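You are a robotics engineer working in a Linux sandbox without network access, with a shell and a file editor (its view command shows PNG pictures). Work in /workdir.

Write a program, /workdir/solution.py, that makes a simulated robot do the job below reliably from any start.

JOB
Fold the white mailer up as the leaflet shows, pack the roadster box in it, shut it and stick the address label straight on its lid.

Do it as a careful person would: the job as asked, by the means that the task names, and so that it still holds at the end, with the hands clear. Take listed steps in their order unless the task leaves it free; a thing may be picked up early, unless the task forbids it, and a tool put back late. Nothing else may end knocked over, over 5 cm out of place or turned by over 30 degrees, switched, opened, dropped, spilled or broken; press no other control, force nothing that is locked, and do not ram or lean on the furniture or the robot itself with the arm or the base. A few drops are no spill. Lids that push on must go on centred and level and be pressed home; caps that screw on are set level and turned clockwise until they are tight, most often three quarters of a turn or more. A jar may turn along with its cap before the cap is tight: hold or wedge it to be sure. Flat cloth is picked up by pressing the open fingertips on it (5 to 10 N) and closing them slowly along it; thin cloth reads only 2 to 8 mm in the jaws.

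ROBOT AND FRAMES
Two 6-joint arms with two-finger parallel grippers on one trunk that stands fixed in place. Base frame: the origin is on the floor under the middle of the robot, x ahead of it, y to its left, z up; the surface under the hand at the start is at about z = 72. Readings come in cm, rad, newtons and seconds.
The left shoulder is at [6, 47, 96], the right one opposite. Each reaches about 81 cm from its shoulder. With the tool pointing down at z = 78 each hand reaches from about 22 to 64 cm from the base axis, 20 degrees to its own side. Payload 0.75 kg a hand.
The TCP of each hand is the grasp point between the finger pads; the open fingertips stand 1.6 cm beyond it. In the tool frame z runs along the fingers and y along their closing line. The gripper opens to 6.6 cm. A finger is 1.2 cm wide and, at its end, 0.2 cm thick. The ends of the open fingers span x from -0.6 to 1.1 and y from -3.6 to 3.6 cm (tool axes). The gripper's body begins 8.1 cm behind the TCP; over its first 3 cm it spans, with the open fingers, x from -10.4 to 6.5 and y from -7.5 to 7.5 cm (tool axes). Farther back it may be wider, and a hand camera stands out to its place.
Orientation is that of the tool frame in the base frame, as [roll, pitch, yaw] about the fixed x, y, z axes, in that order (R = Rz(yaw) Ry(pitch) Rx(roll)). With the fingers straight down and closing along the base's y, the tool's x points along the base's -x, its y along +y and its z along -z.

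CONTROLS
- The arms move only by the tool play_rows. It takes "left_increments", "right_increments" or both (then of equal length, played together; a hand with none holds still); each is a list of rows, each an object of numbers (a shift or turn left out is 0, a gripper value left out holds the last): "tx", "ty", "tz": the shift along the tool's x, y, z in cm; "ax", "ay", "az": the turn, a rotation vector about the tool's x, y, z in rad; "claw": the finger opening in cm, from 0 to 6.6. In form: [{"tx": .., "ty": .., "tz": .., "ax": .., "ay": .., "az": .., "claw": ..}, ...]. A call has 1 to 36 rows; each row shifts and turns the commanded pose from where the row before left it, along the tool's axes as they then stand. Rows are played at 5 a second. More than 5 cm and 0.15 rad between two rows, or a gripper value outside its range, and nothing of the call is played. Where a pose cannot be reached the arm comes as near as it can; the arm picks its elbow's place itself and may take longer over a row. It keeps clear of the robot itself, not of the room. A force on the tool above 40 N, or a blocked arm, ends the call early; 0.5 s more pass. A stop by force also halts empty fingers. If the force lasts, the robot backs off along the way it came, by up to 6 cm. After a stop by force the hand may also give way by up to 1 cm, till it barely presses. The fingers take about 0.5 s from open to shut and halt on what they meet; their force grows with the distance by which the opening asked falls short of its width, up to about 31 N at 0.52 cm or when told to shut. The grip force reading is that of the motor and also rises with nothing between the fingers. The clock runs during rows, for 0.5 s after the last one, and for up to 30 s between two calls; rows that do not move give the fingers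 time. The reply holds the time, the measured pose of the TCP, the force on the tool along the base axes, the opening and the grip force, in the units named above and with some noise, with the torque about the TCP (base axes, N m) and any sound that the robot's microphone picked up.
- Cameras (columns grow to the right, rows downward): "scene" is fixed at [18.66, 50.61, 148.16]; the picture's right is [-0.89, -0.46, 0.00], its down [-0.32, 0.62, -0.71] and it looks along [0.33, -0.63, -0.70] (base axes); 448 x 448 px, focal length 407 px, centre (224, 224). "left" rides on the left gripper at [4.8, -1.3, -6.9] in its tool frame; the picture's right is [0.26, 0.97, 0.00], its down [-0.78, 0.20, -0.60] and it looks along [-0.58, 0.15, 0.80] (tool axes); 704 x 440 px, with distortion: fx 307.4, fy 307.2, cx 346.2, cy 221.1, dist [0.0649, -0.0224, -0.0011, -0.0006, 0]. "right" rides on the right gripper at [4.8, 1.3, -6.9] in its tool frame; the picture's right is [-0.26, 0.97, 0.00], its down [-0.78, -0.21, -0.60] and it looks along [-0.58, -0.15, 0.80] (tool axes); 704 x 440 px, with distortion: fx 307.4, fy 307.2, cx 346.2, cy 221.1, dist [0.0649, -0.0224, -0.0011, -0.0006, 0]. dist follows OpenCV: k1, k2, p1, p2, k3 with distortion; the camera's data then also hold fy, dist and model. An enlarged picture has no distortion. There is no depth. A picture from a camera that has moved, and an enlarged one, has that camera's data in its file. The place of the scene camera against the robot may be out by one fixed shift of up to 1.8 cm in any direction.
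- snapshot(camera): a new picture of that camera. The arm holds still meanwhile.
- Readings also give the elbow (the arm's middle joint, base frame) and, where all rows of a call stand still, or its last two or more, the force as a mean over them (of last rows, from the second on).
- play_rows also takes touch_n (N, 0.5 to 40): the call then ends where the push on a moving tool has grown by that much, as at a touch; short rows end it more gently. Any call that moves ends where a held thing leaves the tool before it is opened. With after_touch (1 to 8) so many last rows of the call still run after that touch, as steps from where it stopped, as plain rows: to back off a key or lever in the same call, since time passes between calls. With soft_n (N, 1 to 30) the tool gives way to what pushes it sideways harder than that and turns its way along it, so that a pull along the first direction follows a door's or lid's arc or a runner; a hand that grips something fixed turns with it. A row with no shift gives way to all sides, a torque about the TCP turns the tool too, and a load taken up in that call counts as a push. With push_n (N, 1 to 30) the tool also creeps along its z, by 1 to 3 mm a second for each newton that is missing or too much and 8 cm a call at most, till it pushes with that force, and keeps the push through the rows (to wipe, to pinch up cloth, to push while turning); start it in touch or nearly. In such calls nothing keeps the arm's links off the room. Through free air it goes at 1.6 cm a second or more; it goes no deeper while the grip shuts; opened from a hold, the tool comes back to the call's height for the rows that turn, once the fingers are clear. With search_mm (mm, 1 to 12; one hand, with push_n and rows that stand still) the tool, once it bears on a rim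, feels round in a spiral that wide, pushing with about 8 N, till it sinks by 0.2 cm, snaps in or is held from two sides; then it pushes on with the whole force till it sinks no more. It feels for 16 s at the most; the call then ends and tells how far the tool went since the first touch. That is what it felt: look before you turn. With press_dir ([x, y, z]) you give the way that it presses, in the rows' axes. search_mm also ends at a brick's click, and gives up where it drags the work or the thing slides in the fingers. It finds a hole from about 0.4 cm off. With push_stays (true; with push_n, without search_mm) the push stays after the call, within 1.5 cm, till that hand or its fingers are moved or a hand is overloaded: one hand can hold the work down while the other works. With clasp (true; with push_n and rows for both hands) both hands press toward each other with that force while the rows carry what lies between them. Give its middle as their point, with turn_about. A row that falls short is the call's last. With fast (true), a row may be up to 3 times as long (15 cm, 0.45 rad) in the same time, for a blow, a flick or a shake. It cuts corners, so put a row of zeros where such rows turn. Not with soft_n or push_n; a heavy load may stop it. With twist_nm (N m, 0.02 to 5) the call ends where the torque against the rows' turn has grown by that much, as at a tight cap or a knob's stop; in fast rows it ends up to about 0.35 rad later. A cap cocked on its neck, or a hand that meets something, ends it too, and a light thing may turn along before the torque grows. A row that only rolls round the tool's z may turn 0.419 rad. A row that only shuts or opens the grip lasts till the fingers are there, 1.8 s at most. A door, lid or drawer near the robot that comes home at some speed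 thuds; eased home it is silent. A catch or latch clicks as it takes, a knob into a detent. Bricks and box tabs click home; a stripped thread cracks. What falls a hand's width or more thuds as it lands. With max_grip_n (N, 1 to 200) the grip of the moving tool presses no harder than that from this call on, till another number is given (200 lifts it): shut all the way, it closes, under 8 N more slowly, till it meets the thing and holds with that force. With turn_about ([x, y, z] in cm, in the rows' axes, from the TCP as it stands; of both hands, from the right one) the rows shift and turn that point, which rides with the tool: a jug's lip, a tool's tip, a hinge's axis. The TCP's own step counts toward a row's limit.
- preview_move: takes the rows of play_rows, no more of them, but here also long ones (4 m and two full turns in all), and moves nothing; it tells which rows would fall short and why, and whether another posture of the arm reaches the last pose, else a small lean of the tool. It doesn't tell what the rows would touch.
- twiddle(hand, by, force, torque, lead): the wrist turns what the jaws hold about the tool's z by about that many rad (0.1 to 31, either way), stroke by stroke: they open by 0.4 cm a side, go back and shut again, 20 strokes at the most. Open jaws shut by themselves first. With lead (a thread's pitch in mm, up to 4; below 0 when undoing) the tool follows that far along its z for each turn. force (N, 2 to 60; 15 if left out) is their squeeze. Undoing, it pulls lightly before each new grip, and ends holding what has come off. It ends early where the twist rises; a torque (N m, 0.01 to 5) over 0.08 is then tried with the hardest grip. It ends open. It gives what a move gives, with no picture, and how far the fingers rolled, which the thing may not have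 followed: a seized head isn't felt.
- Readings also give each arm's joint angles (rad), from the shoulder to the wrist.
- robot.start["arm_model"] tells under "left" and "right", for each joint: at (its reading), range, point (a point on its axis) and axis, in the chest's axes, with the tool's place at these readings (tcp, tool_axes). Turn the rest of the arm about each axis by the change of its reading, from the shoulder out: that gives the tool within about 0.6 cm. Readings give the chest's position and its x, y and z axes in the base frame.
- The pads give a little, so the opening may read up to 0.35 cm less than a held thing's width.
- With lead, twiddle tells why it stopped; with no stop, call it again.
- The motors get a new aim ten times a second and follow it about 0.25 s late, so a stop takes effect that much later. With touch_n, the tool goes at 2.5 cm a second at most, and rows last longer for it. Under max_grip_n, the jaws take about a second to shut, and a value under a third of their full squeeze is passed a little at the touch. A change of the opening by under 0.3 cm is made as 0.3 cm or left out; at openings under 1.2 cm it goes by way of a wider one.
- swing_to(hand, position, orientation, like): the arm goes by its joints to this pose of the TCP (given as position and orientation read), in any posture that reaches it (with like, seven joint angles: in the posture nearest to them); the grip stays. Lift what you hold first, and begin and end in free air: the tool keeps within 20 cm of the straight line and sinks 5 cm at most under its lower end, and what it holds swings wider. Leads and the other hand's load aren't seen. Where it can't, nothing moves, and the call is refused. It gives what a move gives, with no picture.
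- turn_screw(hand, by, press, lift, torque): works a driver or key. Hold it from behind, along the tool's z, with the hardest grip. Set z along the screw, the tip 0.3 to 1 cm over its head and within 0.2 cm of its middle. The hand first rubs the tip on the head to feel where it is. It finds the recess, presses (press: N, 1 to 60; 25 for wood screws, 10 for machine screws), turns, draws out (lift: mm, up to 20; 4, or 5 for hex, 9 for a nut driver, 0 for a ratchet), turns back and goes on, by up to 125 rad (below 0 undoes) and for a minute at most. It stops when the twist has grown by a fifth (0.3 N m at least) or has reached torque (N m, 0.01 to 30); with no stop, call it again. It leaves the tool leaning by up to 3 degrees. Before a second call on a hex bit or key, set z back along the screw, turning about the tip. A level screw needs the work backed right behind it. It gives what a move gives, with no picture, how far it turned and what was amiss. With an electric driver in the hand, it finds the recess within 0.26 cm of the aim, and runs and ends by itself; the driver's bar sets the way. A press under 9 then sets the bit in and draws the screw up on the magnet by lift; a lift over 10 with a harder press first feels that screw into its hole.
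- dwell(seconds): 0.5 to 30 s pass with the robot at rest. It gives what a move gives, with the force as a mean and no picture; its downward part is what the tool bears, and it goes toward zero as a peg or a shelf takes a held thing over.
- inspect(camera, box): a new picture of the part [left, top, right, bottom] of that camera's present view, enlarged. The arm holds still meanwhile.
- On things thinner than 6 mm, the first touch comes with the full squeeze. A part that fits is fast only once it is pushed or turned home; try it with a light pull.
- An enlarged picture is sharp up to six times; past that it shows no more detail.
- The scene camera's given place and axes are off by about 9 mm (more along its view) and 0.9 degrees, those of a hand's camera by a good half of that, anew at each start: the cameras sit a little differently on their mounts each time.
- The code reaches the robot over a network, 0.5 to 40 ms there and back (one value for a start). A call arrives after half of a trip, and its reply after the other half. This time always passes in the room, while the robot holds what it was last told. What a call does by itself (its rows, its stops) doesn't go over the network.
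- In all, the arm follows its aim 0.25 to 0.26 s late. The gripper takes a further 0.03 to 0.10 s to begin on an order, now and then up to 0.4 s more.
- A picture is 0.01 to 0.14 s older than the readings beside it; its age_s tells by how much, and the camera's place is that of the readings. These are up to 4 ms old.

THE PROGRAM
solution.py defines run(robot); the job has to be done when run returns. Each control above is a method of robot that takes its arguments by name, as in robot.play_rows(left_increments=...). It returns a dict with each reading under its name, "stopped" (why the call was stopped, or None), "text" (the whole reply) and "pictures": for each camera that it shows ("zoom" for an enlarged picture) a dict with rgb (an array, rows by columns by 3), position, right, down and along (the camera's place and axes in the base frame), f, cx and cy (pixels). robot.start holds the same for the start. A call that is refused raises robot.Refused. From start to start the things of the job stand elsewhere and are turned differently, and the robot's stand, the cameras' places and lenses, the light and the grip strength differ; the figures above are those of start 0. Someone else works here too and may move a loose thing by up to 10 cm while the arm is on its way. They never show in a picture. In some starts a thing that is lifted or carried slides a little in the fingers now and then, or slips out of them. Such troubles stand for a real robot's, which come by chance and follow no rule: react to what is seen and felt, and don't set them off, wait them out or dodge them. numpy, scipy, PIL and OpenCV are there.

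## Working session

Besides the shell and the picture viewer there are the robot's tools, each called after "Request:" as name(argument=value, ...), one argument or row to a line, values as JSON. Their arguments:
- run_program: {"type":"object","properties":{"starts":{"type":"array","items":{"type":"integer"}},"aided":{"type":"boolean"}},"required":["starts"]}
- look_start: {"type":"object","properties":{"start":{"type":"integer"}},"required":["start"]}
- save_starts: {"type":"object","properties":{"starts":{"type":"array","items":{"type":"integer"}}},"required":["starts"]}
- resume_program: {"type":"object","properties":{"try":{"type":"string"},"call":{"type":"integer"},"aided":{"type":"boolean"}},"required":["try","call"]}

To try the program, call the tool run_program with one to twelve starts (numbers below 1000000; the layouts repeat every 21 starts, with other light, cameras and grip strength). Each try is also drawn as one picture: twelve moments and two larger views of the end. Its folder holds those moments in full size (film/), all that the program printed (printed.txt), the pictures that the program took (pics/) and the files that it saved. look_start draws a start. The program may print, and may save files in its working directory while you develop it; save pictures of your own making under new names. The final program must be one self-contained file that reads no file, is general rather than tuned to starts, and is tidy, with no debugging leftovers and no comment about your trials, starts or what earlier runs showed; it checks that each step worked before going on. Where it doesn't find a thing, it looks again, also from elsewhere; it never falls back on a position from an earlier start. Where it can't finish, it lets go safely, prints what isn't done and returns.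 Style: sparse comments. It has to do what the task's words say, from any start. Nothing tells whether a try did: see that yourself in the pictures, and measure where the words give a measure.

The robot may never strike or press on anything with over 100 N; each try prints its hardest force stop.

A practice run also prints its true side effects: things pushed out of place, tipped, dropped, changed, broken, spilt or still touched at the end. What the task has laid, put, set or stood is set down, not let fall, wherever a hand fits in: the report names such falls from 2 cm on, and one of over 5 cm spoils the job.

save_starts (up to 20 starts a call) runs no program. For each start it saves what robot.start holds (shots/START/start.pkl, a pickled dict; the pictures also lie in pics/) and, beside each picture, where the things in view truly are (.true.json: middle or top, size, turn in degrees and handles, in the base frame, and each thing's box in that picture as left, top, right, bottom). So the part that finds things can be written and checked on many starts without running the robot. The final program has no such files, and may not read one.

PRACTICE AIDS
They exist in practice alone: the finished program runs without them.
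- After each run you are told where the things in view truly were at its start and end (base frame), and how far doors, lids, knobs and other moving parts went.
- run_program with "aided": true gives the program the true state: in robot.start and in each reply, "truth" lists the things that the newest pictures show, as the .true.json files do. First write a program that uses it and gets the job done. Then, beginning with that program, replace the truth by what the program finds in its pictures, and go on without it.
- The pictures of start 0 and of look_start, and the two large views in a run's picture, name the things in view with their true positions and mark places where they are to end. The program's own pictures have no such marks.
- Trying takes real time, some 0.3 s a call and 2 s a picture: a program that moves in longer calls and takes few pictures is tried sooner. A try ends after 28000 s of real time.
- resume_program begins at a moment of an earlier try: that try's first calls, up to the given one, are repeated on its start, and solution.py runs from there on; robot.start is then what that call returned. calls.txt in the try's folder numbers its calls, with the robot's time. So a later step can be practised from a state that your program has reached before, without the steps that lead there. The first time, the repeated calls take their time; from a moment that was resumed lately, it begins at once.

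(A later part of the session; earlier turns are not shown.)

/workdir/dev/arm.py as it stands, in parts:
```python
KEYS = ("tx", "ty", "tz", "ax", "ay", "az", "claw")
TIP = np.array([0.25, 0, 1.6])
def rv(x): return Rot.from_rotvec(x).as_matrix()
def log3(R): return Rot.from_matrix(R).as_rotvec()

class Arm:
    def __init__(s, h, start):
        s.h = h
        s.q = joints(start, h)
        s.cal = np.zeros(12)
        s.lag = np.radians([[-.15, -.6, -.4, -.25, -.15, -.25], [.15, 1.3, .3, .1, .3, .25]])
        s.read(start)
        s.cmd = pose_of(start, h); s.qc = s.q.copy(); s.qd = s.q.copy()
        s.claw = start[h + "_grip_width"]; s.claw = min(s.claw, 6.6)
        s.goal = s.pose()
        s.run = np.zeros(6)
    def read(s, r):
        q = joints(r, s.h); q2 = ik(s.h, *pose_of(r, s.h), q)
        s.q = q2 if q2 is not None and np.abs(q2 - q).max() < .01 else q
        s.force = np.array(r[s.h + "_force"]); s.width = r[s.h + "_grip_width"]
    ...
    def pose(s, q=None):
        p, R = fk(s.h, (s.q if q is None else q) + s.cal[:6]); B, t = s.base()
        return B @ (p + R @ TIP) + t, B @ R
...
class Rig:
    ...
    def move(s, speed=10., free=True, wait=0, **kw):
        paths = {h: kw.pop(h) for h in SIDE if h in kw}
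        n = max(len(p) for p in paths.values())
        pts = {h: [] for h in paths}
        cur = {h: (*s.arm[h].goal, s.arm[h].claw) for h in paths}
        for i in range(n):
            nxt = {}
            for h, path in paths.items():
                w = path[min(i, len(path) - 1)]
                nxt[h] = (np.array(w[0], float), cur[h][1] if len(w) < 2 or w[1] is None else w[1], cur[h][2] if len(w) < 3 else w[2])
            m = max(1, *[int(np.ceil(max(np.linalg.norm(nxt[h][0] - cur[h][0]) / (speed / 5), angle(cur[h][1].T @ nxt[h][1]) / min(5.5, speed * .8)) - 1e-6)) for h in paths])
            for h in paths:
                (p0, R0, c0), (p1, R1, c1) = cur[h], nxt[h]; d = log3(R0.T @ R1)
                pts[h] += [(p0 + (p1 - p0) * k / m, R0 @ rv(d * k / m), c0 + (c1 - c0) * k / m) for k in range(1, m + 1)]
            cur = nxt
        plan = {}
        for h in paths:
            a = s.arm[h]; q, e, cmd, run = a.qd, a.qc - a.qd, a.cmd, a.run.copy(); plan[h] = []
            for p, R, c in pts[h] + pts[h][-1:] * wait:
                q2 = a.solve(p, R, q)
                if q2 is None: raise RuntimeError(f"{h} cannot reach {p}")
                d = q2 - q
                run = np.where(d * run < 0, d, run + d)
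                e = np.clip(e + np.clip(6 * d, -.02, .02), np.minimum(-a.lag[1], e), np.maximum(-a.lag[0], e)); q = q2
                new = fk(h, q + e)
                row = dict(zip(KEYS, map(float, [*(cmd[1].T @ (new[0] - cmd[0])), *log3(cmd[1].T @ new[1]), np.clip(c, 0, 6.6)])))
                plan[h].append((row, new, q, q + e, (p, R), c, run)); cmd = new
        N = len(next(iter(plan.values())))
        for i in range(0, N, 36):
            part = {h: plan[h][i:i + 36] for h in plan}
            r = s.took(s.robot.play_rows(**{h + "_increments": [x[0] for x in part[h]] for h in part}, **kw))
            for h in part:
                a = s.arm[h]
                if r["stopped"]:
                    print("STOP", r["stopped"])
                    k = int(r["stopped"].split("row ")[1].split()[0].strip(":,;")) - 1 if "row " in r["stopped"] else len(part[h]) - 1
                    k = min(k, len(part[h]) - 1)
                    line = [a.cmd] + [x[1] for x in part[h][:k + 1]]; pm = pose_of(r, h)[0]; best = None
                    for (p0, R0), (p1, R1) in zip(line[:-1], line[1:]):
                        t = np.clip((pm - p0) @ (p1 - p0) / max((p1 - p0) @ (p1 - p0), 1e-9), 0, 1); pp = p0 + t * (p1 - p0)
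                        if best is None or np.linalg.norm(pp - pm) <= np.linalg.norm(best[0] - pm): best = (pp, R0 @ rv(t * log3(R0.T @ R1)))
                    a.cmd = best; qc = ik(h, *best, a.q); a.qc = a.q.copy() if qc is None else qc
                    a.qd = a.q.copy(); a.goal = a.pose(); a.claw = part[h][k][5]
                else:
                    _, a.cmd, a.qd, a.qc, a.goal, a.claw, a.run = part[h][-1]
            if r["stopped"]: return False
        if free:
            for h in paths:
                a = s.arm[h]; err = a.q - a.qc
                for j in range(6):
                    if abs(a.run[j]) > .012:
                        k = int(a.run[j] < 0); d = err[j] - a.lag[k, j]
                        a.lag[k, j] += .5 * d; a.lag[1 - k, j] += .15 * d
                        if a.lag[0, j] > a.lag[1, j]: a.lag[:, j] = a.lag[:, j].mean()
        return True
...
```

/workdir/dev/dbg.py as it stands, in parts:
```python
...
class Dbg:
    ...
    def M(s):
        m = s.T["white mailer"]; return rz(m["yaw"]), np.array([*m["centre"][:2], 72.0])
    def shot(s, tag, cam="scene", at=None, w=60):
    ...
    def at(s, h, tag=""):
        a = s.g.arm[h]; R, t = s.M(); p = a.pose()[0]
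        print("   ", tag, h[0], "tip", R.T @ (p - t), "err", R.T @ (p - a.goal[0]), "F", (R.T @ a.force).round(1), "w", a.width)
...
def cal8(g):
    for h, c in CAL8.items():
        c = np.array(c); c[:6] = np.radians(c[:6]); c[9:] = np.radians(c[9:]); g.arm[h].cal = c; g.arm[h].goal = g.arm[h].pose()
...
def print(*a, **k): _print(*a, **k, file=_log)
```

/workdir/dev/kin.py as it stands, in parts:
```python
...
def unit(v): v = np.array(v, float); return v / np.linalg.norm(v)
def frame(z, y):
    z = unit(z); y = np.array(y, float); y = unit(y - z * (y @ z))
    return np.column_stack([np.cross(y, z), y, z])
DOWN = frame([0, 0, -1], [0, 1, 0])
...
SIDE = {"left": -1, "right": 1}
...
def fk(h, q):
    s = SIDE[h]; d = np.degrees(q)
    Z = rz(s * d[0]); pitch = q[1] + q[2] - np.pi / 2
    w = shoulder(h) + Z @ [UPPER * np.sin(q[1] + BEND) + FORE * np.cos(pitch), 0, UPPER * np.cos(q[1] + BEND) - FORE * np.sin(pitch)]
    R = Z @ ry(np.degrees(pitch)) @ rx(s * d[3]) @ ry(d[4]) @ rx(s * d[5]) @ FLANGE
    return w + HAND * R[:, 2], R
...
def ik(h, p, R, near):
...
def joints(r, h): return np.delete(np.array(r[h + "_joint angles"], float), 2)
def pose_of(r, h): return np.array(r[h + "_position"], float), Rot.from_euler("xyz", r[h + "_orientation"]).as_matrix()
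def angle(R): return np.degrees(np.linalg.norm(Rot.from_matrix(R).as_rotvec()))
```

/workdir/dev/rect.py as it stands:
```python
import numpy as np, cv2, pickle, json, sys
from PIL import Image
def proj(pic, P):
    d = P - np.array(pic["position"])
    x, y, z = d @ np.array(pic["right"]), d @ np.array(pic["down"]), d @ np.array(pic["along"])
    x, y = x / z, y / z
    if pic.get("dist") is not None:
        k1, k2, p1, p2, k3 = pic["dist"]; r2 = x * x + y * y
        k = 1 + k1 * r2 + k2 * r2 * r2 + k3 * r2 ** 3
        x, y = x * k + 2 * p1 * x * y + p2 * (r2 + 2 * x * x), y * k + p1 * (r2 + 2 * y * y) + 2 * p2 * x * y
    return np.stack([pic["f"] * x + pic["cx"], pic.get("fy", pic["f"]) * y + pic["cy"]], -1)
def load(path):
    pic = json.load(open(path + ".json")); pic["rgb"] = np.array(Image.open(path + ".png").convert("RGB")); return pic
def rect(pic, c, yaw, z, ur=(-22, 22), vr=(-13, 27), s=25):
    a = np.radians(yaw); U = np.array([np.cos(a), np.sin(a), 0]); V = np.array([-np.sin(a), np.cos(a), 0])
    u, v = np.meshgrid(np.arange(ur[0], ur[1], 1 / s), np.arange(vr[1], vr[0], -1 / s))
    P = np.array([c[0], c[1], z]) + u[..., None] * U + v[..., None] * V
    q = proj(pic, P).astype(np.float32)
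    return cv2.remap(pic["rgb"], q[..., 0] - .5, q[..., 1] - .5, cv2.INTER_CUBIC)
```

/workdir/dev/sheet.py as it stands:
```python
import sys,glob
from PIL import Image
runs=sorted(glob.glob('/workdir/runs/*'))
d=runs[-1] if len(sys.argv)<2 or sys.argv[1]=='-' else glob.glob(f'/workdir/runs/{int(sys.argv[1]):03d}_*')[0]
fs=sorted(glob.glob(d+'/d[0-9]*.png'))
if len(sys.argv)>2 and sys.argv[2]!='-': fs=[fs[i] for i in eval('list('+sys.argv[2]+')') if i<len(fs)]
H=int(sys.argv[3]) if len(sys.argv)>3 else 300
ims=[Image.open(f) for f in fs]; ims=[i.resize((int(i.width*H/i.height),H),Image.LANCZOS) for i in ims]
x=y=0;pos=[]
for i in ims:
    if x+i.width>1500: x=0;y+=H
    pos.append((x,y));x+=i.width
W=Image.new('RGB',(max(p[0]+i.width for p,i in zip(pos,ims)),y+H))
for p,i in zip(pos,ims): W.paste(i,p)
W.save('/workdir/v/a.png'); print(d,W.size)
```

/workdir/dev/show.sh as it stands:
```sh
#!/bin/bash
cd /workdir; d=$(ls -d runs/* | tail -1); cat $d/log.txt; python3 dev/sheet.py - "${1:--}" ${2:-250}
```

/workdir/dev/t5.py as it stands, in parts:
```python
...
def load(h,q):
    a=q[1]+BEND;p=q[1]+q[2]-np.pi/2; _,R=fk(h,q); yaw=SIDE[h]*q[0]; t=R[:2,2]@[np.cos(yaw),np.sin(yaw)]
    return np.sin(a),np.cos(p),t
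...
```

View /workdir/v/a.png

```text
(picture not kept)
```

```bash
cd /workdir/dev; cat > t6.py <<'EOF'
from kin import *
st,log=pickle.load(open('../runs/006_start8/log.pkl','rb'))
def jac(h,q):
    p,R=fk(h,q);J=[]
    for j in range(6):
        d=np.zeros(6);d[j]=1e-5;p1,R1=fk(h,q+d);J.append(np.r_[(p1-p)/1e-5/100,Rot.from_matrix(R1@R.T).as_rotvec()/1e-5])
    return np.array(J).T
for h in SIDE:
    E=[];T=[]
    for e in log:
        if e['h']!=h: continue
        r=e['r2'];q=ik(h,*pose_of(r,h),joints(r,h))
        E.append(q-e['qs'][-1]);T.append(jac(h,q).T@np.r_[r[h+'_force'],r[h+'_moment']])
    E=np.array(E);T=np.array(T)
    for j in range(6):
        c=np.polyfit(E[:,j],T[:,j],1);print(h,j,c,np.std(np.polyval(c,E[:,j])-T[:,j]).round(3),T[:,j].std().round(2),np.corrcoef(E[:,j],T[:,j])[0,1].round(2))
print([k for k in log[0]['r2']])
EOF
python3 t6.py
```

```text
left 0 [109.95   0.17] 0.438 0.52 0.55
left 1 [15.17  0.28] 0.658 0.7 0.36
left 2 [80.99  0.01] 1.146 1.36 0.53
left 3 [-4.77 -0.02] 0.127 0.13 -0.2
left 4 [-24.63   0.18] 0.989 1.0 -0.14
left 5 [1.14 0.  ] 0.023 0.02 0.31
right 0 [29.11 -0.07] 0.405 0.41 0.21
right 1 [-0.3   0.12] 0.765 0.77 -0.01
right 2 [162.12   1.03] 1.236 1.69 0.68
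right 3 [-5.84 -0.03] 0.129 0.13 -0.3
right 4 [-81.81   0.37] 1.127 1.19 -0.33
right 5 [-0.28  0.  ] 0.023 0.02 -0.09
['stopped', 'text', 't', 'left_position', 'left_orientation', 'left_force', 'left_mean force', 'left_moment', 'left_grip_width', 'left_gripper_force', 'left_joint angles', 'left_elbow', 'right_position', 'right_orientation', 'right_force', 'right_mean force', 'right_moment', 'right_grip_width', 'right_gripper_force', 'right_joint angles', 'right_elbow', 'chest position', 'chest axes', 'truth', 'pictures']
```

```bash
cd /workdir/dev; python3 - <<'EOF'
s=open('arm.py').read()
s=s.replace('''def log3(R): return Rot.from_matrix(R).as_rotvec()
''','''def log3(R): return Rot.from_matrix(R).as_rotvec()
STIFF = np.array([43, 265, 227, 10.4, 37, 10.4])
ZERO = np.zeros(3)
def jac(h, q):
    p, R = fk(h, q); p = p + R @ TIP
    cols = []
    for d in np.eye(6) * 1e-4:
        p1, R1 = fk(h, q + d); cols.append((p1 + R1 @ TIP - p) / 1e-2)
    return np.array(cols).T
''')
s=s.replace('''        s.run = np.zeros(6)
''','''        s.run = np.zeros(6); s.f = ZERO; s.ff = np.zeros(6)
''',1)
s=s.replace("cur = {h: (*s.arm[h].goal, s.arm[h].claw) for h in paths}","cur = {h: (*s.arm[h].goal, s.arm[h].claw, s.arm[h].f) for h in paths}")
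s=s.replace("cur[h][2] if len(w) < 3 else w[2])","cur[h][2] if len(w) < 3 or w[2] is None else w[2], ZERO if len(w) < 4 else np.array(w[3], float))")
s=s.replace("angle(cur[h][1].T @ nxt[h][1]) / min(5.5, speed * .8))","angle(cur[h][1].T @ nxt[h][1]) / min(5.5, speed * .8), np.linalg.norm(nxt[h][3] - cur[h][3]) / 4)")
s=s.replace("(p0, R0, c0), (p1, R1, c1) = cur[h]","(p0, R0, c0, f0), (p1, R1, c1, f1) = cur[h]")
s=s.replace("c0 + (c1 - c0) * k / m) for k","c0 + (c1 - c0) * k / m, f0 + (f1 - f0) * k / m) for k")
s=s.replace("a.qd, a.qc - a.qd, a.cmd","a.qd, a.qc - a.qd - a.ff, a.cmd")
s=s.replace("for p, R, c in pts[h]","for p, R, c, f in pts[h]")
s=s.replace("new = fk(h, q + e)","ff = jac(h, q + a.cal[:6]).T @ f / STIFF if f.any() else np.zeros(6)\n                new = fk(h, q + e + ff)")
s=s.replace("(row, new, q, q + e, (p, R), c, run)","(row, new, q, q + e + ff, (p, R), c, run, f, ff)")
s=s.replace("a.goal, a.claw, a.run = part","a.goal, a.claw, a.run, a.f, a.ff = part")
s=s.replace("a.claw = part[h][k][5]","a.claw = part[h][k][5]; a.f = ZERO; a.ff = np.zeros(6)")
s=s.replace("a = s.arm[h]; err = a.q - a.qc\n","a = s.arm[h]; err = a.q - a.qc\n                if a.f.any(): continue\n")
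open('arm.py','w').write(s)
EOF
cat > e1.py <<'EOF'
C = lambda a: np.cos(np.radians(a)); S = lambda a: np.sin(np.radians(a))
UP = np.array([0, 0, 1.])
def run(robot):
    g = Rig(robot); cal8(g); d = Dbg(g)
    def P(u, v, z):
        Rm, tm = d.M(); return tm + Rm @ np.array([u, v, z], float)
    def V(*v): return d.M()[0] @ unit(v)
    g.move(left=[(P(-5, 0, 12), DOWN, 0), (P(-5, 0, 2.5), DOWN)], speed=15); g.move(left=[(P(-5, 0, .27),), (P(-5, 0, .27), None, None, -15 * UP)], speed=3, free=False); d.at("left")
    g.move(right=[(P(20, 0, 12), DOWN)], speed=15)
    d.shot("start", "right")
    def pry(h, hinge, out, L, el, N, amax, sgn=1):
        R = frame(-out * C(el) - UP * S(el), sgn * (-out * S(el) + UP * C(el)))
        off = R[:, 1] * 3.3 * sgn
        e = hinge + out * L
        g.move(**{h: [(e + out + 8 * UP + off, R, 6.6), (e + out + 1.5 * UP + off,)]}, speed=15)
        g.move(**{h: [(e + out + .15 * UP + off,), (e + out + .1 * UP + off, None, None, -1.5 * UP)]}, speed=3, free=False); d.at(h, "down")
        g.move(**{h: [(e + .1 * UP + off, None, None, -1.5 * UP), (e + .1 * UP + off, None, None, -1. * UP - N * out)]}, speed=2, free=False); d.at(h, "in")
        path = []
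        for a in np.linspace(0, amax, 7)[1:]:
            r = out * C(a) + UP * S(a)
            path.append((hinge + .1 * UP + L * r + off, None, None, -N * r))
        g.move(**{h: path}, speed=4, free=False); d.at(h, "up")
        d.shot("lift", h)
        g.move(**{h: [(path[-1][0] + r * 1.5,), (path[-1][0] + r * 1.5 + 4 * UP + 2 * out,)]}, speed=5)
        d.shot("free", h)
    pry("right", P(8.5, -7, 0), V(1, 0, 0), 4.67, 75, 5, 35)
    pry("right", P(8.5, 7, 0), V(1, 0, 0), 4.67, 60, 5, 35)
    pry("right", P(11, 0, 0), V(1, 0, 0), 7.8, 75, 6, 25)
    pry("right", P(7.7, 16.4, 0), V(1, 0, 0), 3.8, 65, 6, 35)
    robot.dwell(seconds=20); d.shot("free", w=70)
EOF
cat kin.py arm.py dbg.py e1.py > ../solution.py
```

```text
(no output)
```

Request:
run_program(
  starts=[8],
  aided=true,
)

```text
start 8: the program ran to its end; ended at 65 s after 34 calls; force stops 0; side effects: parcel is still touched; picture: runs/009_start8/film.png
truly, at the start (base frame, cm): white mailer middle [37.9, -1.5, 72.1], turned -85.0 degrees; roadster box middle [53.6, 31.9, 73.7], turned 41.0 degrees; white mailer inside top [38.3, -1.5, 72.3], turned -85.0 degrees; address label middle [52.9, -34.6, 79.5], turned -79.0 degrees; white mailer left outer wall middle [36.9, 9.7, 72.1], turned to -0.0 degrees (shut 90.0, open 0.0); white mailer left wall top middle [36.6, 12.4, 72.1], turned to 0.0 degrees (shut 90.0, open 0.0); white mailer left front ear middle [29.4, 8.5, 72.1], turned to -0.0 degrees (shut 90.0, open 0.0); white mailer left inner wall middle [36.4, 15.1, 72.1], turned to 0.0 degrees (shut 90.0, open 0.0); white mailer left back ear middle [44.4, 9.9, 72.1], turned to 0.0 degrees (shut 90.0, open 0.0); white mailer right front ear middle [31.3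, -12.9, 72.1], turned to -0.0 degrees (shut 90.0, open 0.0); white mailer front wall middle [30.3, -2.2, 72.1], turned to 0.0 degrees (shut 90.0, open 0.0); white mailer right outer wall middle [38.9, -12.7, 72.1], turned to -0.0 degrees (shut 90.0, open 0.0); white mailer right wall top middle [39.1, -15.4, 72.1], turned to 0.0 degrees (shut 90.0, open 0.0); white mailer right inner wall middle [39.4, -18.1, 72.1], turned to 0.0 degrees (shut 90.0, open 0.0); white mailer back wall middle [45.5, -0.8, 72.1], turned to -0.0 degrees (shut 90.0, open 0.0); white mailer left lid wing middle [52.2, 9.2, 72.1], turned to 0.0 degrees (shut 90.0, open 0.0)
truly, at the end (base frame, cm): white mailer middle [38.5, -0.8, 72.1], turned -78.0 degrees; roadster box middle [53.6, 31.9, 73.7], turned 41.0 degrees; white mailer inside top [38.9, -0.7, 72.3], turned -78.0 degrees; address label middle [52.9, -34.6, 79.5], turned -79.0 degrees; white mailer left outer wall middle [36.1, 10.2, 72.2], turned to 0.4 degrees (shut 90.0, open 0.0); white mailer back wall middle [46.0, 0.8, 72.1], turned to 0.0 degrees (shut 90.0, open 0.0); white mailer front wall middle [31.1, -2.4, 72.2], turned to 0.3 degrees (shut 90.0, open 0.0); white mailer left back ear middle [43.6, 11.3, 72.2], turned to 0.3 degrees (shut 90.0, open 0.0); white mailer left wall top middle [35.5, 12.9, 72.2], turned to -0.0 degrees (shut 90.0, open 0.0); white mailer left front ear middle [28.9, 8.1, 72.2], turned to 0.2 degrees (shut 90.0, open 0.0); white mailer right lid wing middle [55.5, -6.7, 72.2], turned to 0.0 degrees (shut 90.0, open 0.0); white mailer right back ear middle [48.2, -9.7, 72.3], turned to 3.0 degrees (shut 90.0, open 0.0); white mailer left inner wall middle [35.0, 15.5, 72.2], turned to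 -0.0 degrees (shut 90.0, open 0.0); white mailer right wall top middle [41.4, -14.1, 74.0], turned to -2.6 degrees (shut 90.0, open 0.0); white mailer right inner wall middle [42.0, -16.7, 74.0], turned to -19.8 degrees (shut 90.0, open 0.0); white mailer lid middle [53.3, 2.4, 72.2], turned to 0.0 degrees (shut 90.0, open 0.0)
truly, parts that move: white mailer left outer wall turns from 90 (shut) to 0 (open) degrees: -0 at the start, -0 to 0.4 on the way, 0.4 at the end; white mailer left wall top turns from 90 (shut) to 0 (open) degrees: 0 at the start, 0 to 0 on the way, -0 at the end; white mailer left front ear turns from 90 (shut) to 0 (open) degrees: -0 at the start, -0 to 0.2 on the way, 0.2 at the end; white mailer left inner wall turns from 90 (shut) to 0 (open) degrees: 0 at the start, 0 to 0 on the way, -0 at the end; white mailer left back ear turns from 90 (shut) to 0 (open) degrees: 0 at the start, 0 to 0.3 on the way, 0.3 at the end; white mailer right front ear turns from 90 (shut) to 0 (open) degrees: -0 at the start, -0 to 25.4 on the way, 7.9 at the end; white mailer front wall turns from 90 (shut) to 0 (open) degrees: 0 at the start, 0 to 0.4 on the way, 0.3 at the end; white mailer right outer wall turns from 90 (shut) to 0 (open) degrees: -0 at the start, -0 to 52.7 on the way, 21.1 at the end
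```

```bash
/workdir/dev/show.sh - 230
```

```text
     l tip [-4.91  0.04  0.26] err [ 0.09  0.04 -0.01] F [-1.7 -1.6 17.6] w 0.0
[0] start:  M=[37.9, -1.5, 72.1] -85.0 t0
    down r tip [11.06 -7.08  1.05] err [ 0.07 -0.08  0.1 ] F [ 7.  -4.8  9.6] w 6.61
    in r tip [10.01 -7.12  1.05] err [ 0.03 -0.12  0.1 ] F [20.2 -1.3 12. ] w 6.61
    up r tip [ 9.13 -7.71  3.09] err [-0.   -0.71 -0.54] F [13.  -2.2  0. ] w 6.61
[1] lift: RFE=25 M=[37.7, -1.3, 72.1] -87.0 t0
[2] free: RFE=8 M=[37.7, -1.3, 72.1] -87.0 t0
    down r tip [11.3   6.92  1.92] err [-0.01 -0.08  0.17] F [ 5.1 -8.7 11.6] w 6.58
    in r tip [10.36  7.28  1.97] err [0.04 0.28 0.22] F [21.3 -1.5 10.5] w 6.61
    up r tip [7.72 5.3  3.89] err [-1.75 -1.7  -0.53] F [ 1.3  0.1 -3.7] w 6.61
[3] lift: RBE=3 M=[37.8, -1.2, 72.1] -87.0 t0
[4] free: RBE=3 M=[37.8, -1.2, 72.1] -87.0 t0
    down r tip [16.55 -0.16  1.08] err [-0.06 -0.16  0.12] F [ 6.4 -6.6 11.2] w 6.61
    in r tip [15.67 -0.1   1.08] err [ 0.06 -0.1   0.12] F [26.  -2.4 12. ] w 6.61
    up r tip [13.36 -0.78  4.4 ] err [-1.52 -0.78  0.15] F [ 7.1  1.5 -2.9] w 6.61
[5] lift: RBE=3 RFE=8 RIW=-48 ROW=53 RWT=-15 M=[37.7, -1.0, 72.1] -88.0 t0
[6] free: RBE=3 RFE=8 RIW=-20 ROW=23 RWT=-3 M=[37.7, -1.0, 72.1] -88.0 t0
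    down r tip [ 9.51 16.49  1.68] err [-0.    0.09  0.19] F [  7.8 -13.4  10.2] w 6.58
    in r tip [ 6.15 15.28  1.85] err [-2.36 -1.12  0.35] F [11.4 -2.1  1.7] w 6.61
    up r tip [ 4.54 13.7   2.83] err [-3.28 -2.7  -0.85] F [ 0.6 -0.8 -3.3] w 6.61
[7] lift: RBE=3 ROW=21 M=[38.5, -0.7, 72.1] -78.0 t0
[8] free: RBE=3 RIW=-20 RWT=-3 M=[38.5, -0.8, 72.1] -78.0 t0
[9] free: RBE=3 RIW=-20 RWT=-3 M=[38.5, -0.8, 72.1] -78.0 t0
/workdir/runs/009_start8 (1472, 690)
```

View /workdir/v/a.png

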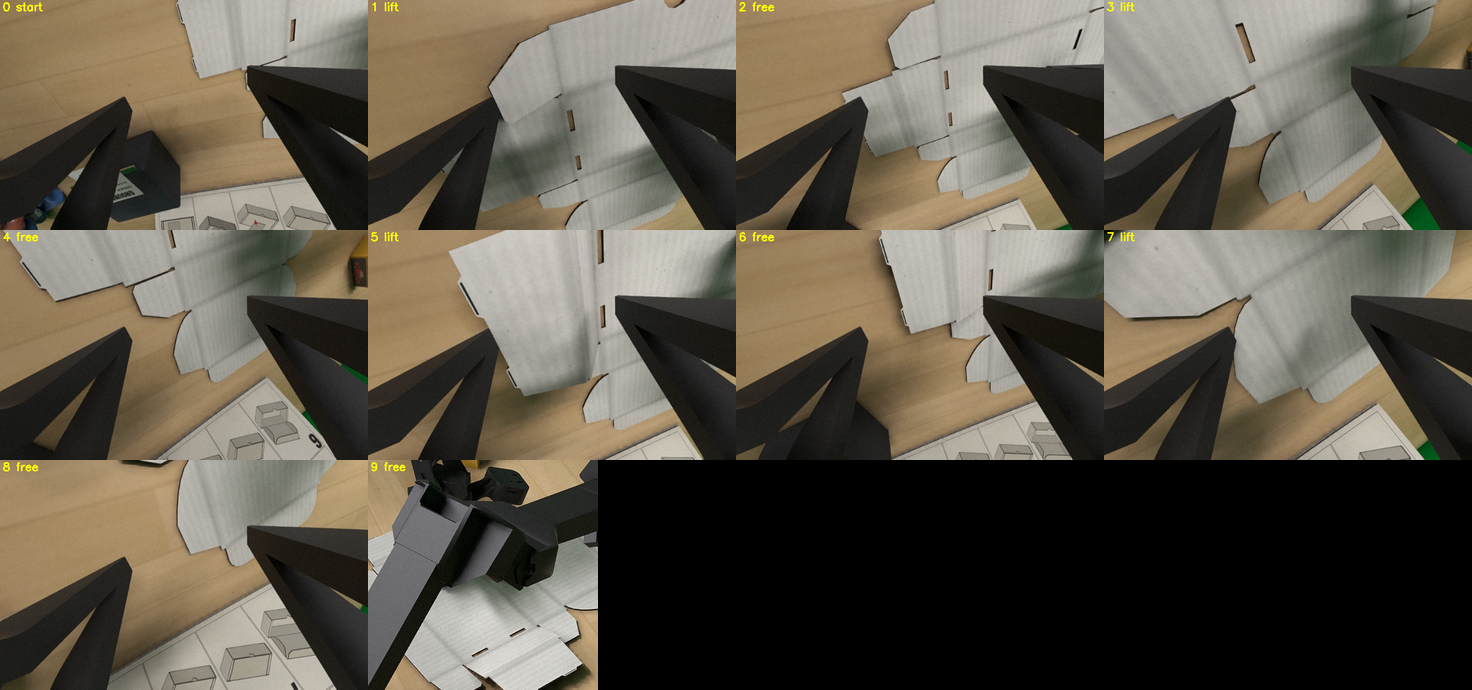

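```bash
cd /workdir/dev; cat ../runs/009_start8/calls.txt | tr '\n' ';'; cat > e1.py <<'EOF'
C = lambda a: np.cos(np.radians(a)); S = lambda a: np.sin(np.radians(a))
UP = np.array([0, 0, 1.])
def run(robot):
    g = Rig(robot); cal8(g); d = Dbg(g)
    def P(u, v, z):
        Rm, tm = d.M(); return tm + Rm @ np.array([u, v, z], float)
    def V(*v): return d.M()[0] @ unit(v)
    d.shot("start", "right")
    R = d.M()[0] @ frame([-C(45), 0, -S(45)], [0, 0, 1])
    g.move(right=[(P(22, 0, 6), R, 0), (P(20, 0, .7),)], speed=8)
    g.move(right=[(P(14, 0, .7),)], speed=4, free=False); d.at("right"); d.shot("plough", "left")
    g.move(right=[(P(11, 0, .7),)], speed=4, free=False); d.at("right"); d.shot("plough", w=70)
    g.move(right=[(P(19, 0, 1.5),)], speed=8); d.shot("free", "right");
    for a in (90, 110, 130, 150):
        g.move(right=[(P(12, 0, 1.5),), (P(10.5, 0, 3),), (P(8.83 + 4 * C(a) + .3 * S(a), 0, .15 + 4 * S(a) - .3 * C(a)),)], speed=5, free=False); d.at("right"); d.shot(f"fold{a}", "left")
        g.move(right=[(P(12, 0, 4),), (P(18, 0, 4),)], speed=8); d.shot("free", "right")
    robot.dwell(seconds=20); d.shot("free", "right")
    g.move(right=[(P(12, 0, 1.5),), (P(10.5, 0, 3),), (P(8.83 + 4 * C(a) + .3 * S(a), 0, .15 + 4 * S(a) - .3 * C(a)),)], speed=5, free=False)
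    robot.dwell(seconds=30); d.shot("hold", "left")
    g.move(right=[(P(12, 0, 4),), (P(18, 0, 4),)], speed=8); d.shot("free", "right")
    robot.dwell(seconds=30); d.shot("free", "right")
EOF
cat kin.py arm.py dbg.py e1.py > ../solution.py
```

```text
1 2.6 s play_rows;2 4.7 s play_rows;3 6.7 s play_rows;4 6.7 s snapshot;5 8.9 s play_rows;6 10.3 s play_rows;7 11.8 s play_rows;8 13.6 s play_rows;9 13.6 s snapshot;10 15.8 s play_rows;11 15.8 s snapshot;12 18.3 s play_rows;13 19.6 s play_rows;14 21.2 s play_rows;15 22.9 s play_rows;16 23.0 s snapshot;17 25.2 s play_rows;18 25.2 s snapshot;19 27.2 s play_rows;20 28.5 s play_rows;21 30.1 s play_rows;22 31.9 s play_rows;23 31.9 s snapshot;24 34.1 s play_rows;25 34.2 s snapshot;26 37.0 s play_rows;27 38.3 s play_rows;28 39.9 s play_rows;29 41.7 s play_rows;30 41.7 s snapshot;31 43.9 s play_rows;32 44.0 s snapshot;33 64.8 s dwell;34 64.8 s inspect;
```

Request:
resume_program(
  try="009_start8",
  call=25,
  aided=true,
)

```text
start 8: the program ran to its end; ended at 156 s after 34 calls; force stops 0; side effects: parcel is still touched; picture: runs/010_start8/film.png
truly, at the start (base frame, cm): white mailer middle [37.9, -1.5, 72.1], turned -85.0 degrees; roadster box middle [53.6, 31.9, 73.7], turned 41.0 degrees; white mailer inside top [38.3, -1.5, 72.3], turned -85.0 degrees; address label middle [52.9, -34.6, 79.5], turned -79.0 degrees; white mailer left outer wall middle [36.9, 9.7, 72.1], turned to -0.0 degrees (shut 90.0, open 0.0); white mailer left wall top middle [36.6, 12.4, 72.1], turned to 0.0 degrees (shut 90.0, open 0.0); white mailer left front ear middle [29.4, 8.5, 72.1], turned to -0.0 degrees (shut 90.0, open 0.0); white mailer left inner wall middle [36.4, 15.1, 72.1], turned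 to 0.0 degrees (shut 90.0, open 0.0); white mailer left back ear middle [44.4, 9.9, 72.1], turned to 0.0 degrees (shut 90.0, open 0.0); white mailer right front ear middle [31.3, -12.9, 72.1], turned to -0.0 degrees (shut 90.0, open 0.0); white mailer front wall middle [30.3, -2.2, 72.1], turned to 0.0 degrees (shut 90.0, open 0.0); white mailer right outer wall middle [38.9, -12.7, 72.1], turned to -0.0 degrees (shut 90.0, open 0.0); white mailer right wall top middle [39.1, -15.4, 72.1], turned to 0.0 degrees (shut 90.0, open 0.0); white mailer right inner wall middle [39.4, -18.1, 72.1], turned to 0.0 degrees (shut 90.0, open 0.0); white mailer back wall middle [45.5, -0.8, 72.1], turned to -0.0 degrees (shut 90.0, open 0.0); white mailer left lid wing middle [52.2, 9.2, 72.1], turned to 0.0 degrees (shut 90.0, open 0.0)
truly, at the end (base frame, cm): white mailer middle [38.4, -0.7, 72.1], turned -84.0 degrees; roadster box middle [53.6, 31.9, 73.7], turned 41.0 degrees; white mailer inside top [38.8, -0.7, 72.3], turned -84.0 degrees; address label middle [52.9, -34.6, 79.5], turned -79.0 degrees; white mailer left outer wall middle [37.3, 10.5, 72.2], turned to 0.3 degrees (shut 90.0, open 0.0); white mailer right inner wall middle [39.6, -12.4, 78.4], turned to -60.3 degrees (shut 90.0, open 0.0); white mailer back wall middle [46.0, 0.0, 72.1], turned to 0.0 degrees (shut 90.0, open 0.0); white mailer front wall middle [30.8, -1.5, 72.2], turned to 0.0 degrees (shut 90.0, open 0.0); white mailer left wall top middle [37.0, 13.2, 72.2], turned to -0.0 degrees (shut 90.0, open 0.0); white mailer left back ear middle [44.8, 10.7, 72.2], turned to 0.1 degrees (shut 90.0, open 0.0); white mailer right wall top middle [39.3, -10.2, 77.3], turned to -1.6 degrees (shut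 90.0, open 0.0); white mailer left front ear middle [29.9, 9.2, 72.2], turned to 0.1 degrees (shut 90.0, open 0.0); white mailer right outer wall middle [39.3, -9.8, 74.6], turned to 82.8 degrees (shut 90.0, open 0.0); white mailer left inner wall middle [36.8, 15.8, 72.2], turned to -0.0 degrees (shut 90.0, open 0.0); white mailer right back ear middle [47.0, -10.7, 72.3], turned to 2.8 degrees (shut 90.0, open 0.0); white mailer right front ear middle [32.0, -12.2, 72.5], turned to 8.0 degrees (shut 90.0, open 0.0)
truly, parts that move: white mailer left outer wall turns from 90 (shut) to 0 (open) degrees: -0 at the start, -0 to 0.4 on the way, 0.3 at the end; white mailer left wall top turns from 90 (shut) to 0 (open) degrees: 0 at the start, 0 to 0 on the way, -0 at the end; white mailer left front ear turns from 90 (shut) to 0 (open) degrees: -0 at the start, -0 to 0.1 on the way, 0.1 at the end; white mailer left inner wall turns from 90 (shut) to 0 (open) degrees: 0 at the start, 0 to 0 on the way, -0 at the end; white mailer left back ear turns from 90 (shut) to 0 (open) degrees: 0 at the start, 0 to 0.1 on the way, 0.1 at the end; white mailer right front ear turns from 90 (shut) to 0 (open) degrees: -0 at the start, -0 to 25.4 on the way, 8 at the end; white mailer front wall turns from 90 (shut) to 0 (open) degrees: 0 at the start, 0 to 0.3 on the way, 0 at the end; white mailer right outer wall turns from 90 (shut) to 0 (open) degrees: -0 at the start, -0 to 142.7 on the way, 82.8 at the end
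```

```bash
/workdir/dev/show.sh - 200
```

```text
[0] start: RBE=3 RFE=8 RIW=-20 ROW=23 RWT=-3 M=[37.7, -1.0, 72.1] -88.0 t0
     r tip [14.31  0.1   0.98] err [0.31 0.1  0.28] F [ 5.  -4.5  2.7] w 0.0
[1] plough: RBE=3 RFE=8 RIW=-96 ROW=67 RWT=-13 M=[37.7, -1.0, 72.1] -88.0 t0
     r tip [11.32  0.08  0.91] err [0.32 0.08 0.21] F [ 5.6 -3.8  1.8] w 0.0
[2] plough: RBE=3 RFE=8 RIW=-133 ROW=93 RWT=-12 M=[37.7, -1.0, 72.1] -88.0 t0
[3] free: RBE=3 RFE=8 RIW=-67 ROW=44 RWT=-4 M=[37.7, -1.1, 72.1] -88.0 t0
     r tip [9.43 0.19 4.3 ] err [0.3  0.19 0.15] F [ 3.2 -0.5 -2.5] w 0.0
[4] fold90: RBE=3 RFE=8 RIW=-134 ROW=106 RWT=-8 M=[37.8, -1.1, 72.1] -88.0 t0
[5] free: RBE=3 RFE=8 RIW=-74 ROW=51 RWT=-4 M=[37.8, -1.1, 72.1] -88.0 t0
     r tip [8.1  0.13 3.99] err [ 0.35  0.13 -0.02] F [ 2.2 -0.1 -2.8] w 0.0
[6] fold110: RBE=3 RFE=8 RIW=-138 ROW=127 RWT=-9 M=[37.8, -1.1, 72.1] -88.0 t0
[7] free: RBE=3 RFE=8 RIW=-79 ROW=62 RWT=-4 M=[37.8, -1.1, 72.1] -88.0 t0
     r tip [8.66 0.91 2.58] err [ 2.17  0.91 -0.83] F [23.1 -5.4  3.4] w 0.0
[8] fold130: RFE=8 RIW=-140 ROW=143 RWT=-11 M=[38.2, -0.7, 72.1] -85.0 t0
[9] free: RFE=8 RIW=-58 ROW=56 RWT=-2 M=[38.2, -0.7, 72.1] -85.0 t0
     r tip [6.28 0.07 2.5 ] err [0.77 0.07 0.09] F [ 18. -12.  12.] w 0.0
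[10] fold150: RBE=3 RFE=8 RIW=-75 ROW=141 RWT=-1 M=[38.2, -0.7, 72.1] -85.0 t0
[11] free: RBE=3 RFE=8 RIW=-59 ROW=77 RWT=-1 M=[38.3, -0.7, 72.1] -85.0 t0
[12] free: RBE=3 RFE=8 RIW=-59 ROW=77 RWT=-1 M=[38.3, -0.8, 72.1] -85.0 t0
[13] hold: RBE=3 RFE=8 RIW=-69 ROW=141 RWT=-2 M=[38.4, -0.7, 72.1] -84.0 t0
[14] free: RBE=3 RFE=8 RIW=-60 ROW=83 RWT=-2 M=[38.4, -0.7, 72.1] -84.0 t0
[15] free: RBE=3 RFE=8 RIW=-60 ROW=83 RWT=-2 M=[38.4, -0.7, 72.1] -84.0 t0
/workdir/runs/010_start8 (1480, 800)
```

View /workdir/v/a.png

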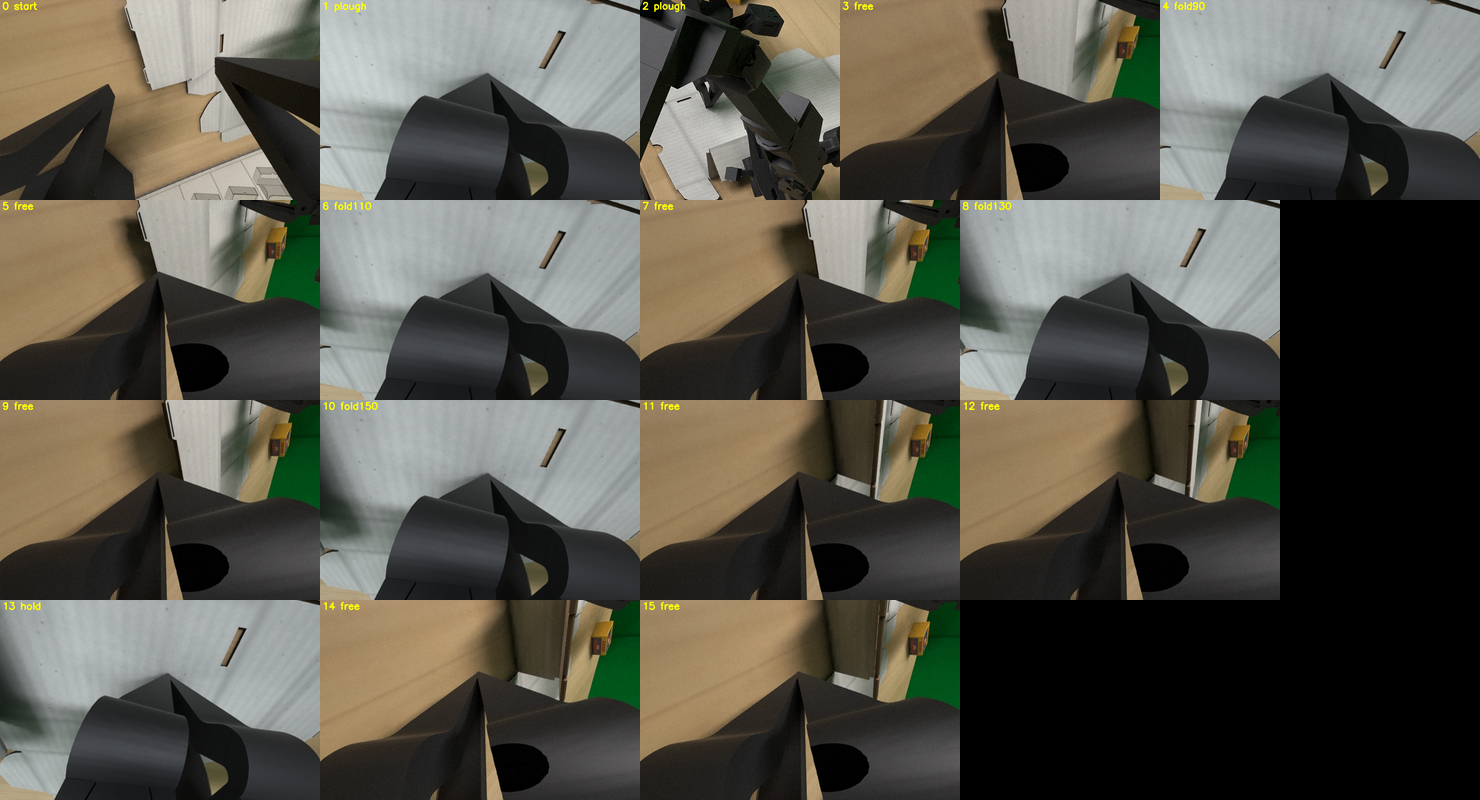

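```bash
cd /workdir/dev; cat > e1.py <<'EOF'
C = lambda a: np.cos(np.radians(a)); S = lambda a: np.sin(np.radians(a))
UP = np.array([0, 0, 1.])
def run(robot):
    g = Rig(robot); cal8(g); d = Dbg(g)
    h = "right"; a = g.arm[h]
    p = np.array([36, -25, 72.])
    g.move(right=[(p + 8 * UP, DOWN, 0), (p + 2 * UP,)], speed=15)
    g.move(right=[(p,), (p, None, None, -20 * UP)], speed=3, free=False)
    rad = unit([30, 22, 0]); tan = np.cross(UP, rad); B = np.array([rad, tan, UP])
    for dv in (tan, rad):
        for k in (0, 2, 4, 6, 0, -2, -4, -6, 0):
            g.move(right=[(p, None, None, -20 * UP + k * dv)], speed=3, free=False, wait=3)
            print(k, B @ g.last["right_mean force"], B @ (a.pose()[0] - p), np.degrees(a.qc - a.q), np.degrees(a.q - a.qd))
    g.move(right=[(p,), (p + 15 * UP,)], speed=10)
    for x in (24, 20, 16, 12):
        for z in (74, 82):
            P = np.array([x, -20, z]); cmd = a.cmd
            R = frame([0, 0, -1], [1, 0, 0])
            row = dict(zip(KEYS, map(float, [*(cmd[1].T @ (P - cmd[0])), *log3(cmd[1].T @ R)])))
            print(x, z, robot.preview_move(right_increments=[row])["text"][:200])
    for el in (60, 45, 30, 15):
        P = np.array([30, -10, 76]); R = frame([C(el), 0, -S(el)], [1, 0, 1])
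        row = dict(zip(KEYS, map(float, [*(cmd[1].T @ (P - cmd[0])), *log3(cmd[1].T @ R)])))
        print(el, robot.preview_move(right_increments=[row])["text"][:200])
EOF
cat kin.py arm.py dbg.py e1.py > ../solution.py
cat > t7.py <<'EOF'
from kin import *
from rect import *
W=Image.new('RGB',(7*220,3*300))
for i in range(20):
    pic=pickle.load(open(f'../shots/{i}/start.pkl','rb'))['pictures']['scene']
    im=rect(pic,[0,0],-90,72,ur=(-55,55),vr=(0,100),s=2)
    im2=rect(pic,[0,0],-90,83.3,ur=(-55,55),vr=(-10,35),s=2)
    for v in range(10,100,10): cv2.line(im,(100,200-2*v),(120,200-2*v),(255,0,0) if v%50 else (0,0,255),1)
    for v in range(0,35,10): cv2.line(im2,(100,70-2*v),(120,70-2*v),(255,0,0),1)
    cv2.putText(im,str(i),(3,15),0,.5,(255,255,0))
    W.paste(Image.fromarray(im),(i%7*220,i//7*300));W.paste(Image.fromarray(im2),(i%7*220,i//7*300+203))
W.save('../v/b.png')
EOF
python3 t7.py
```

```text
(no output)
```

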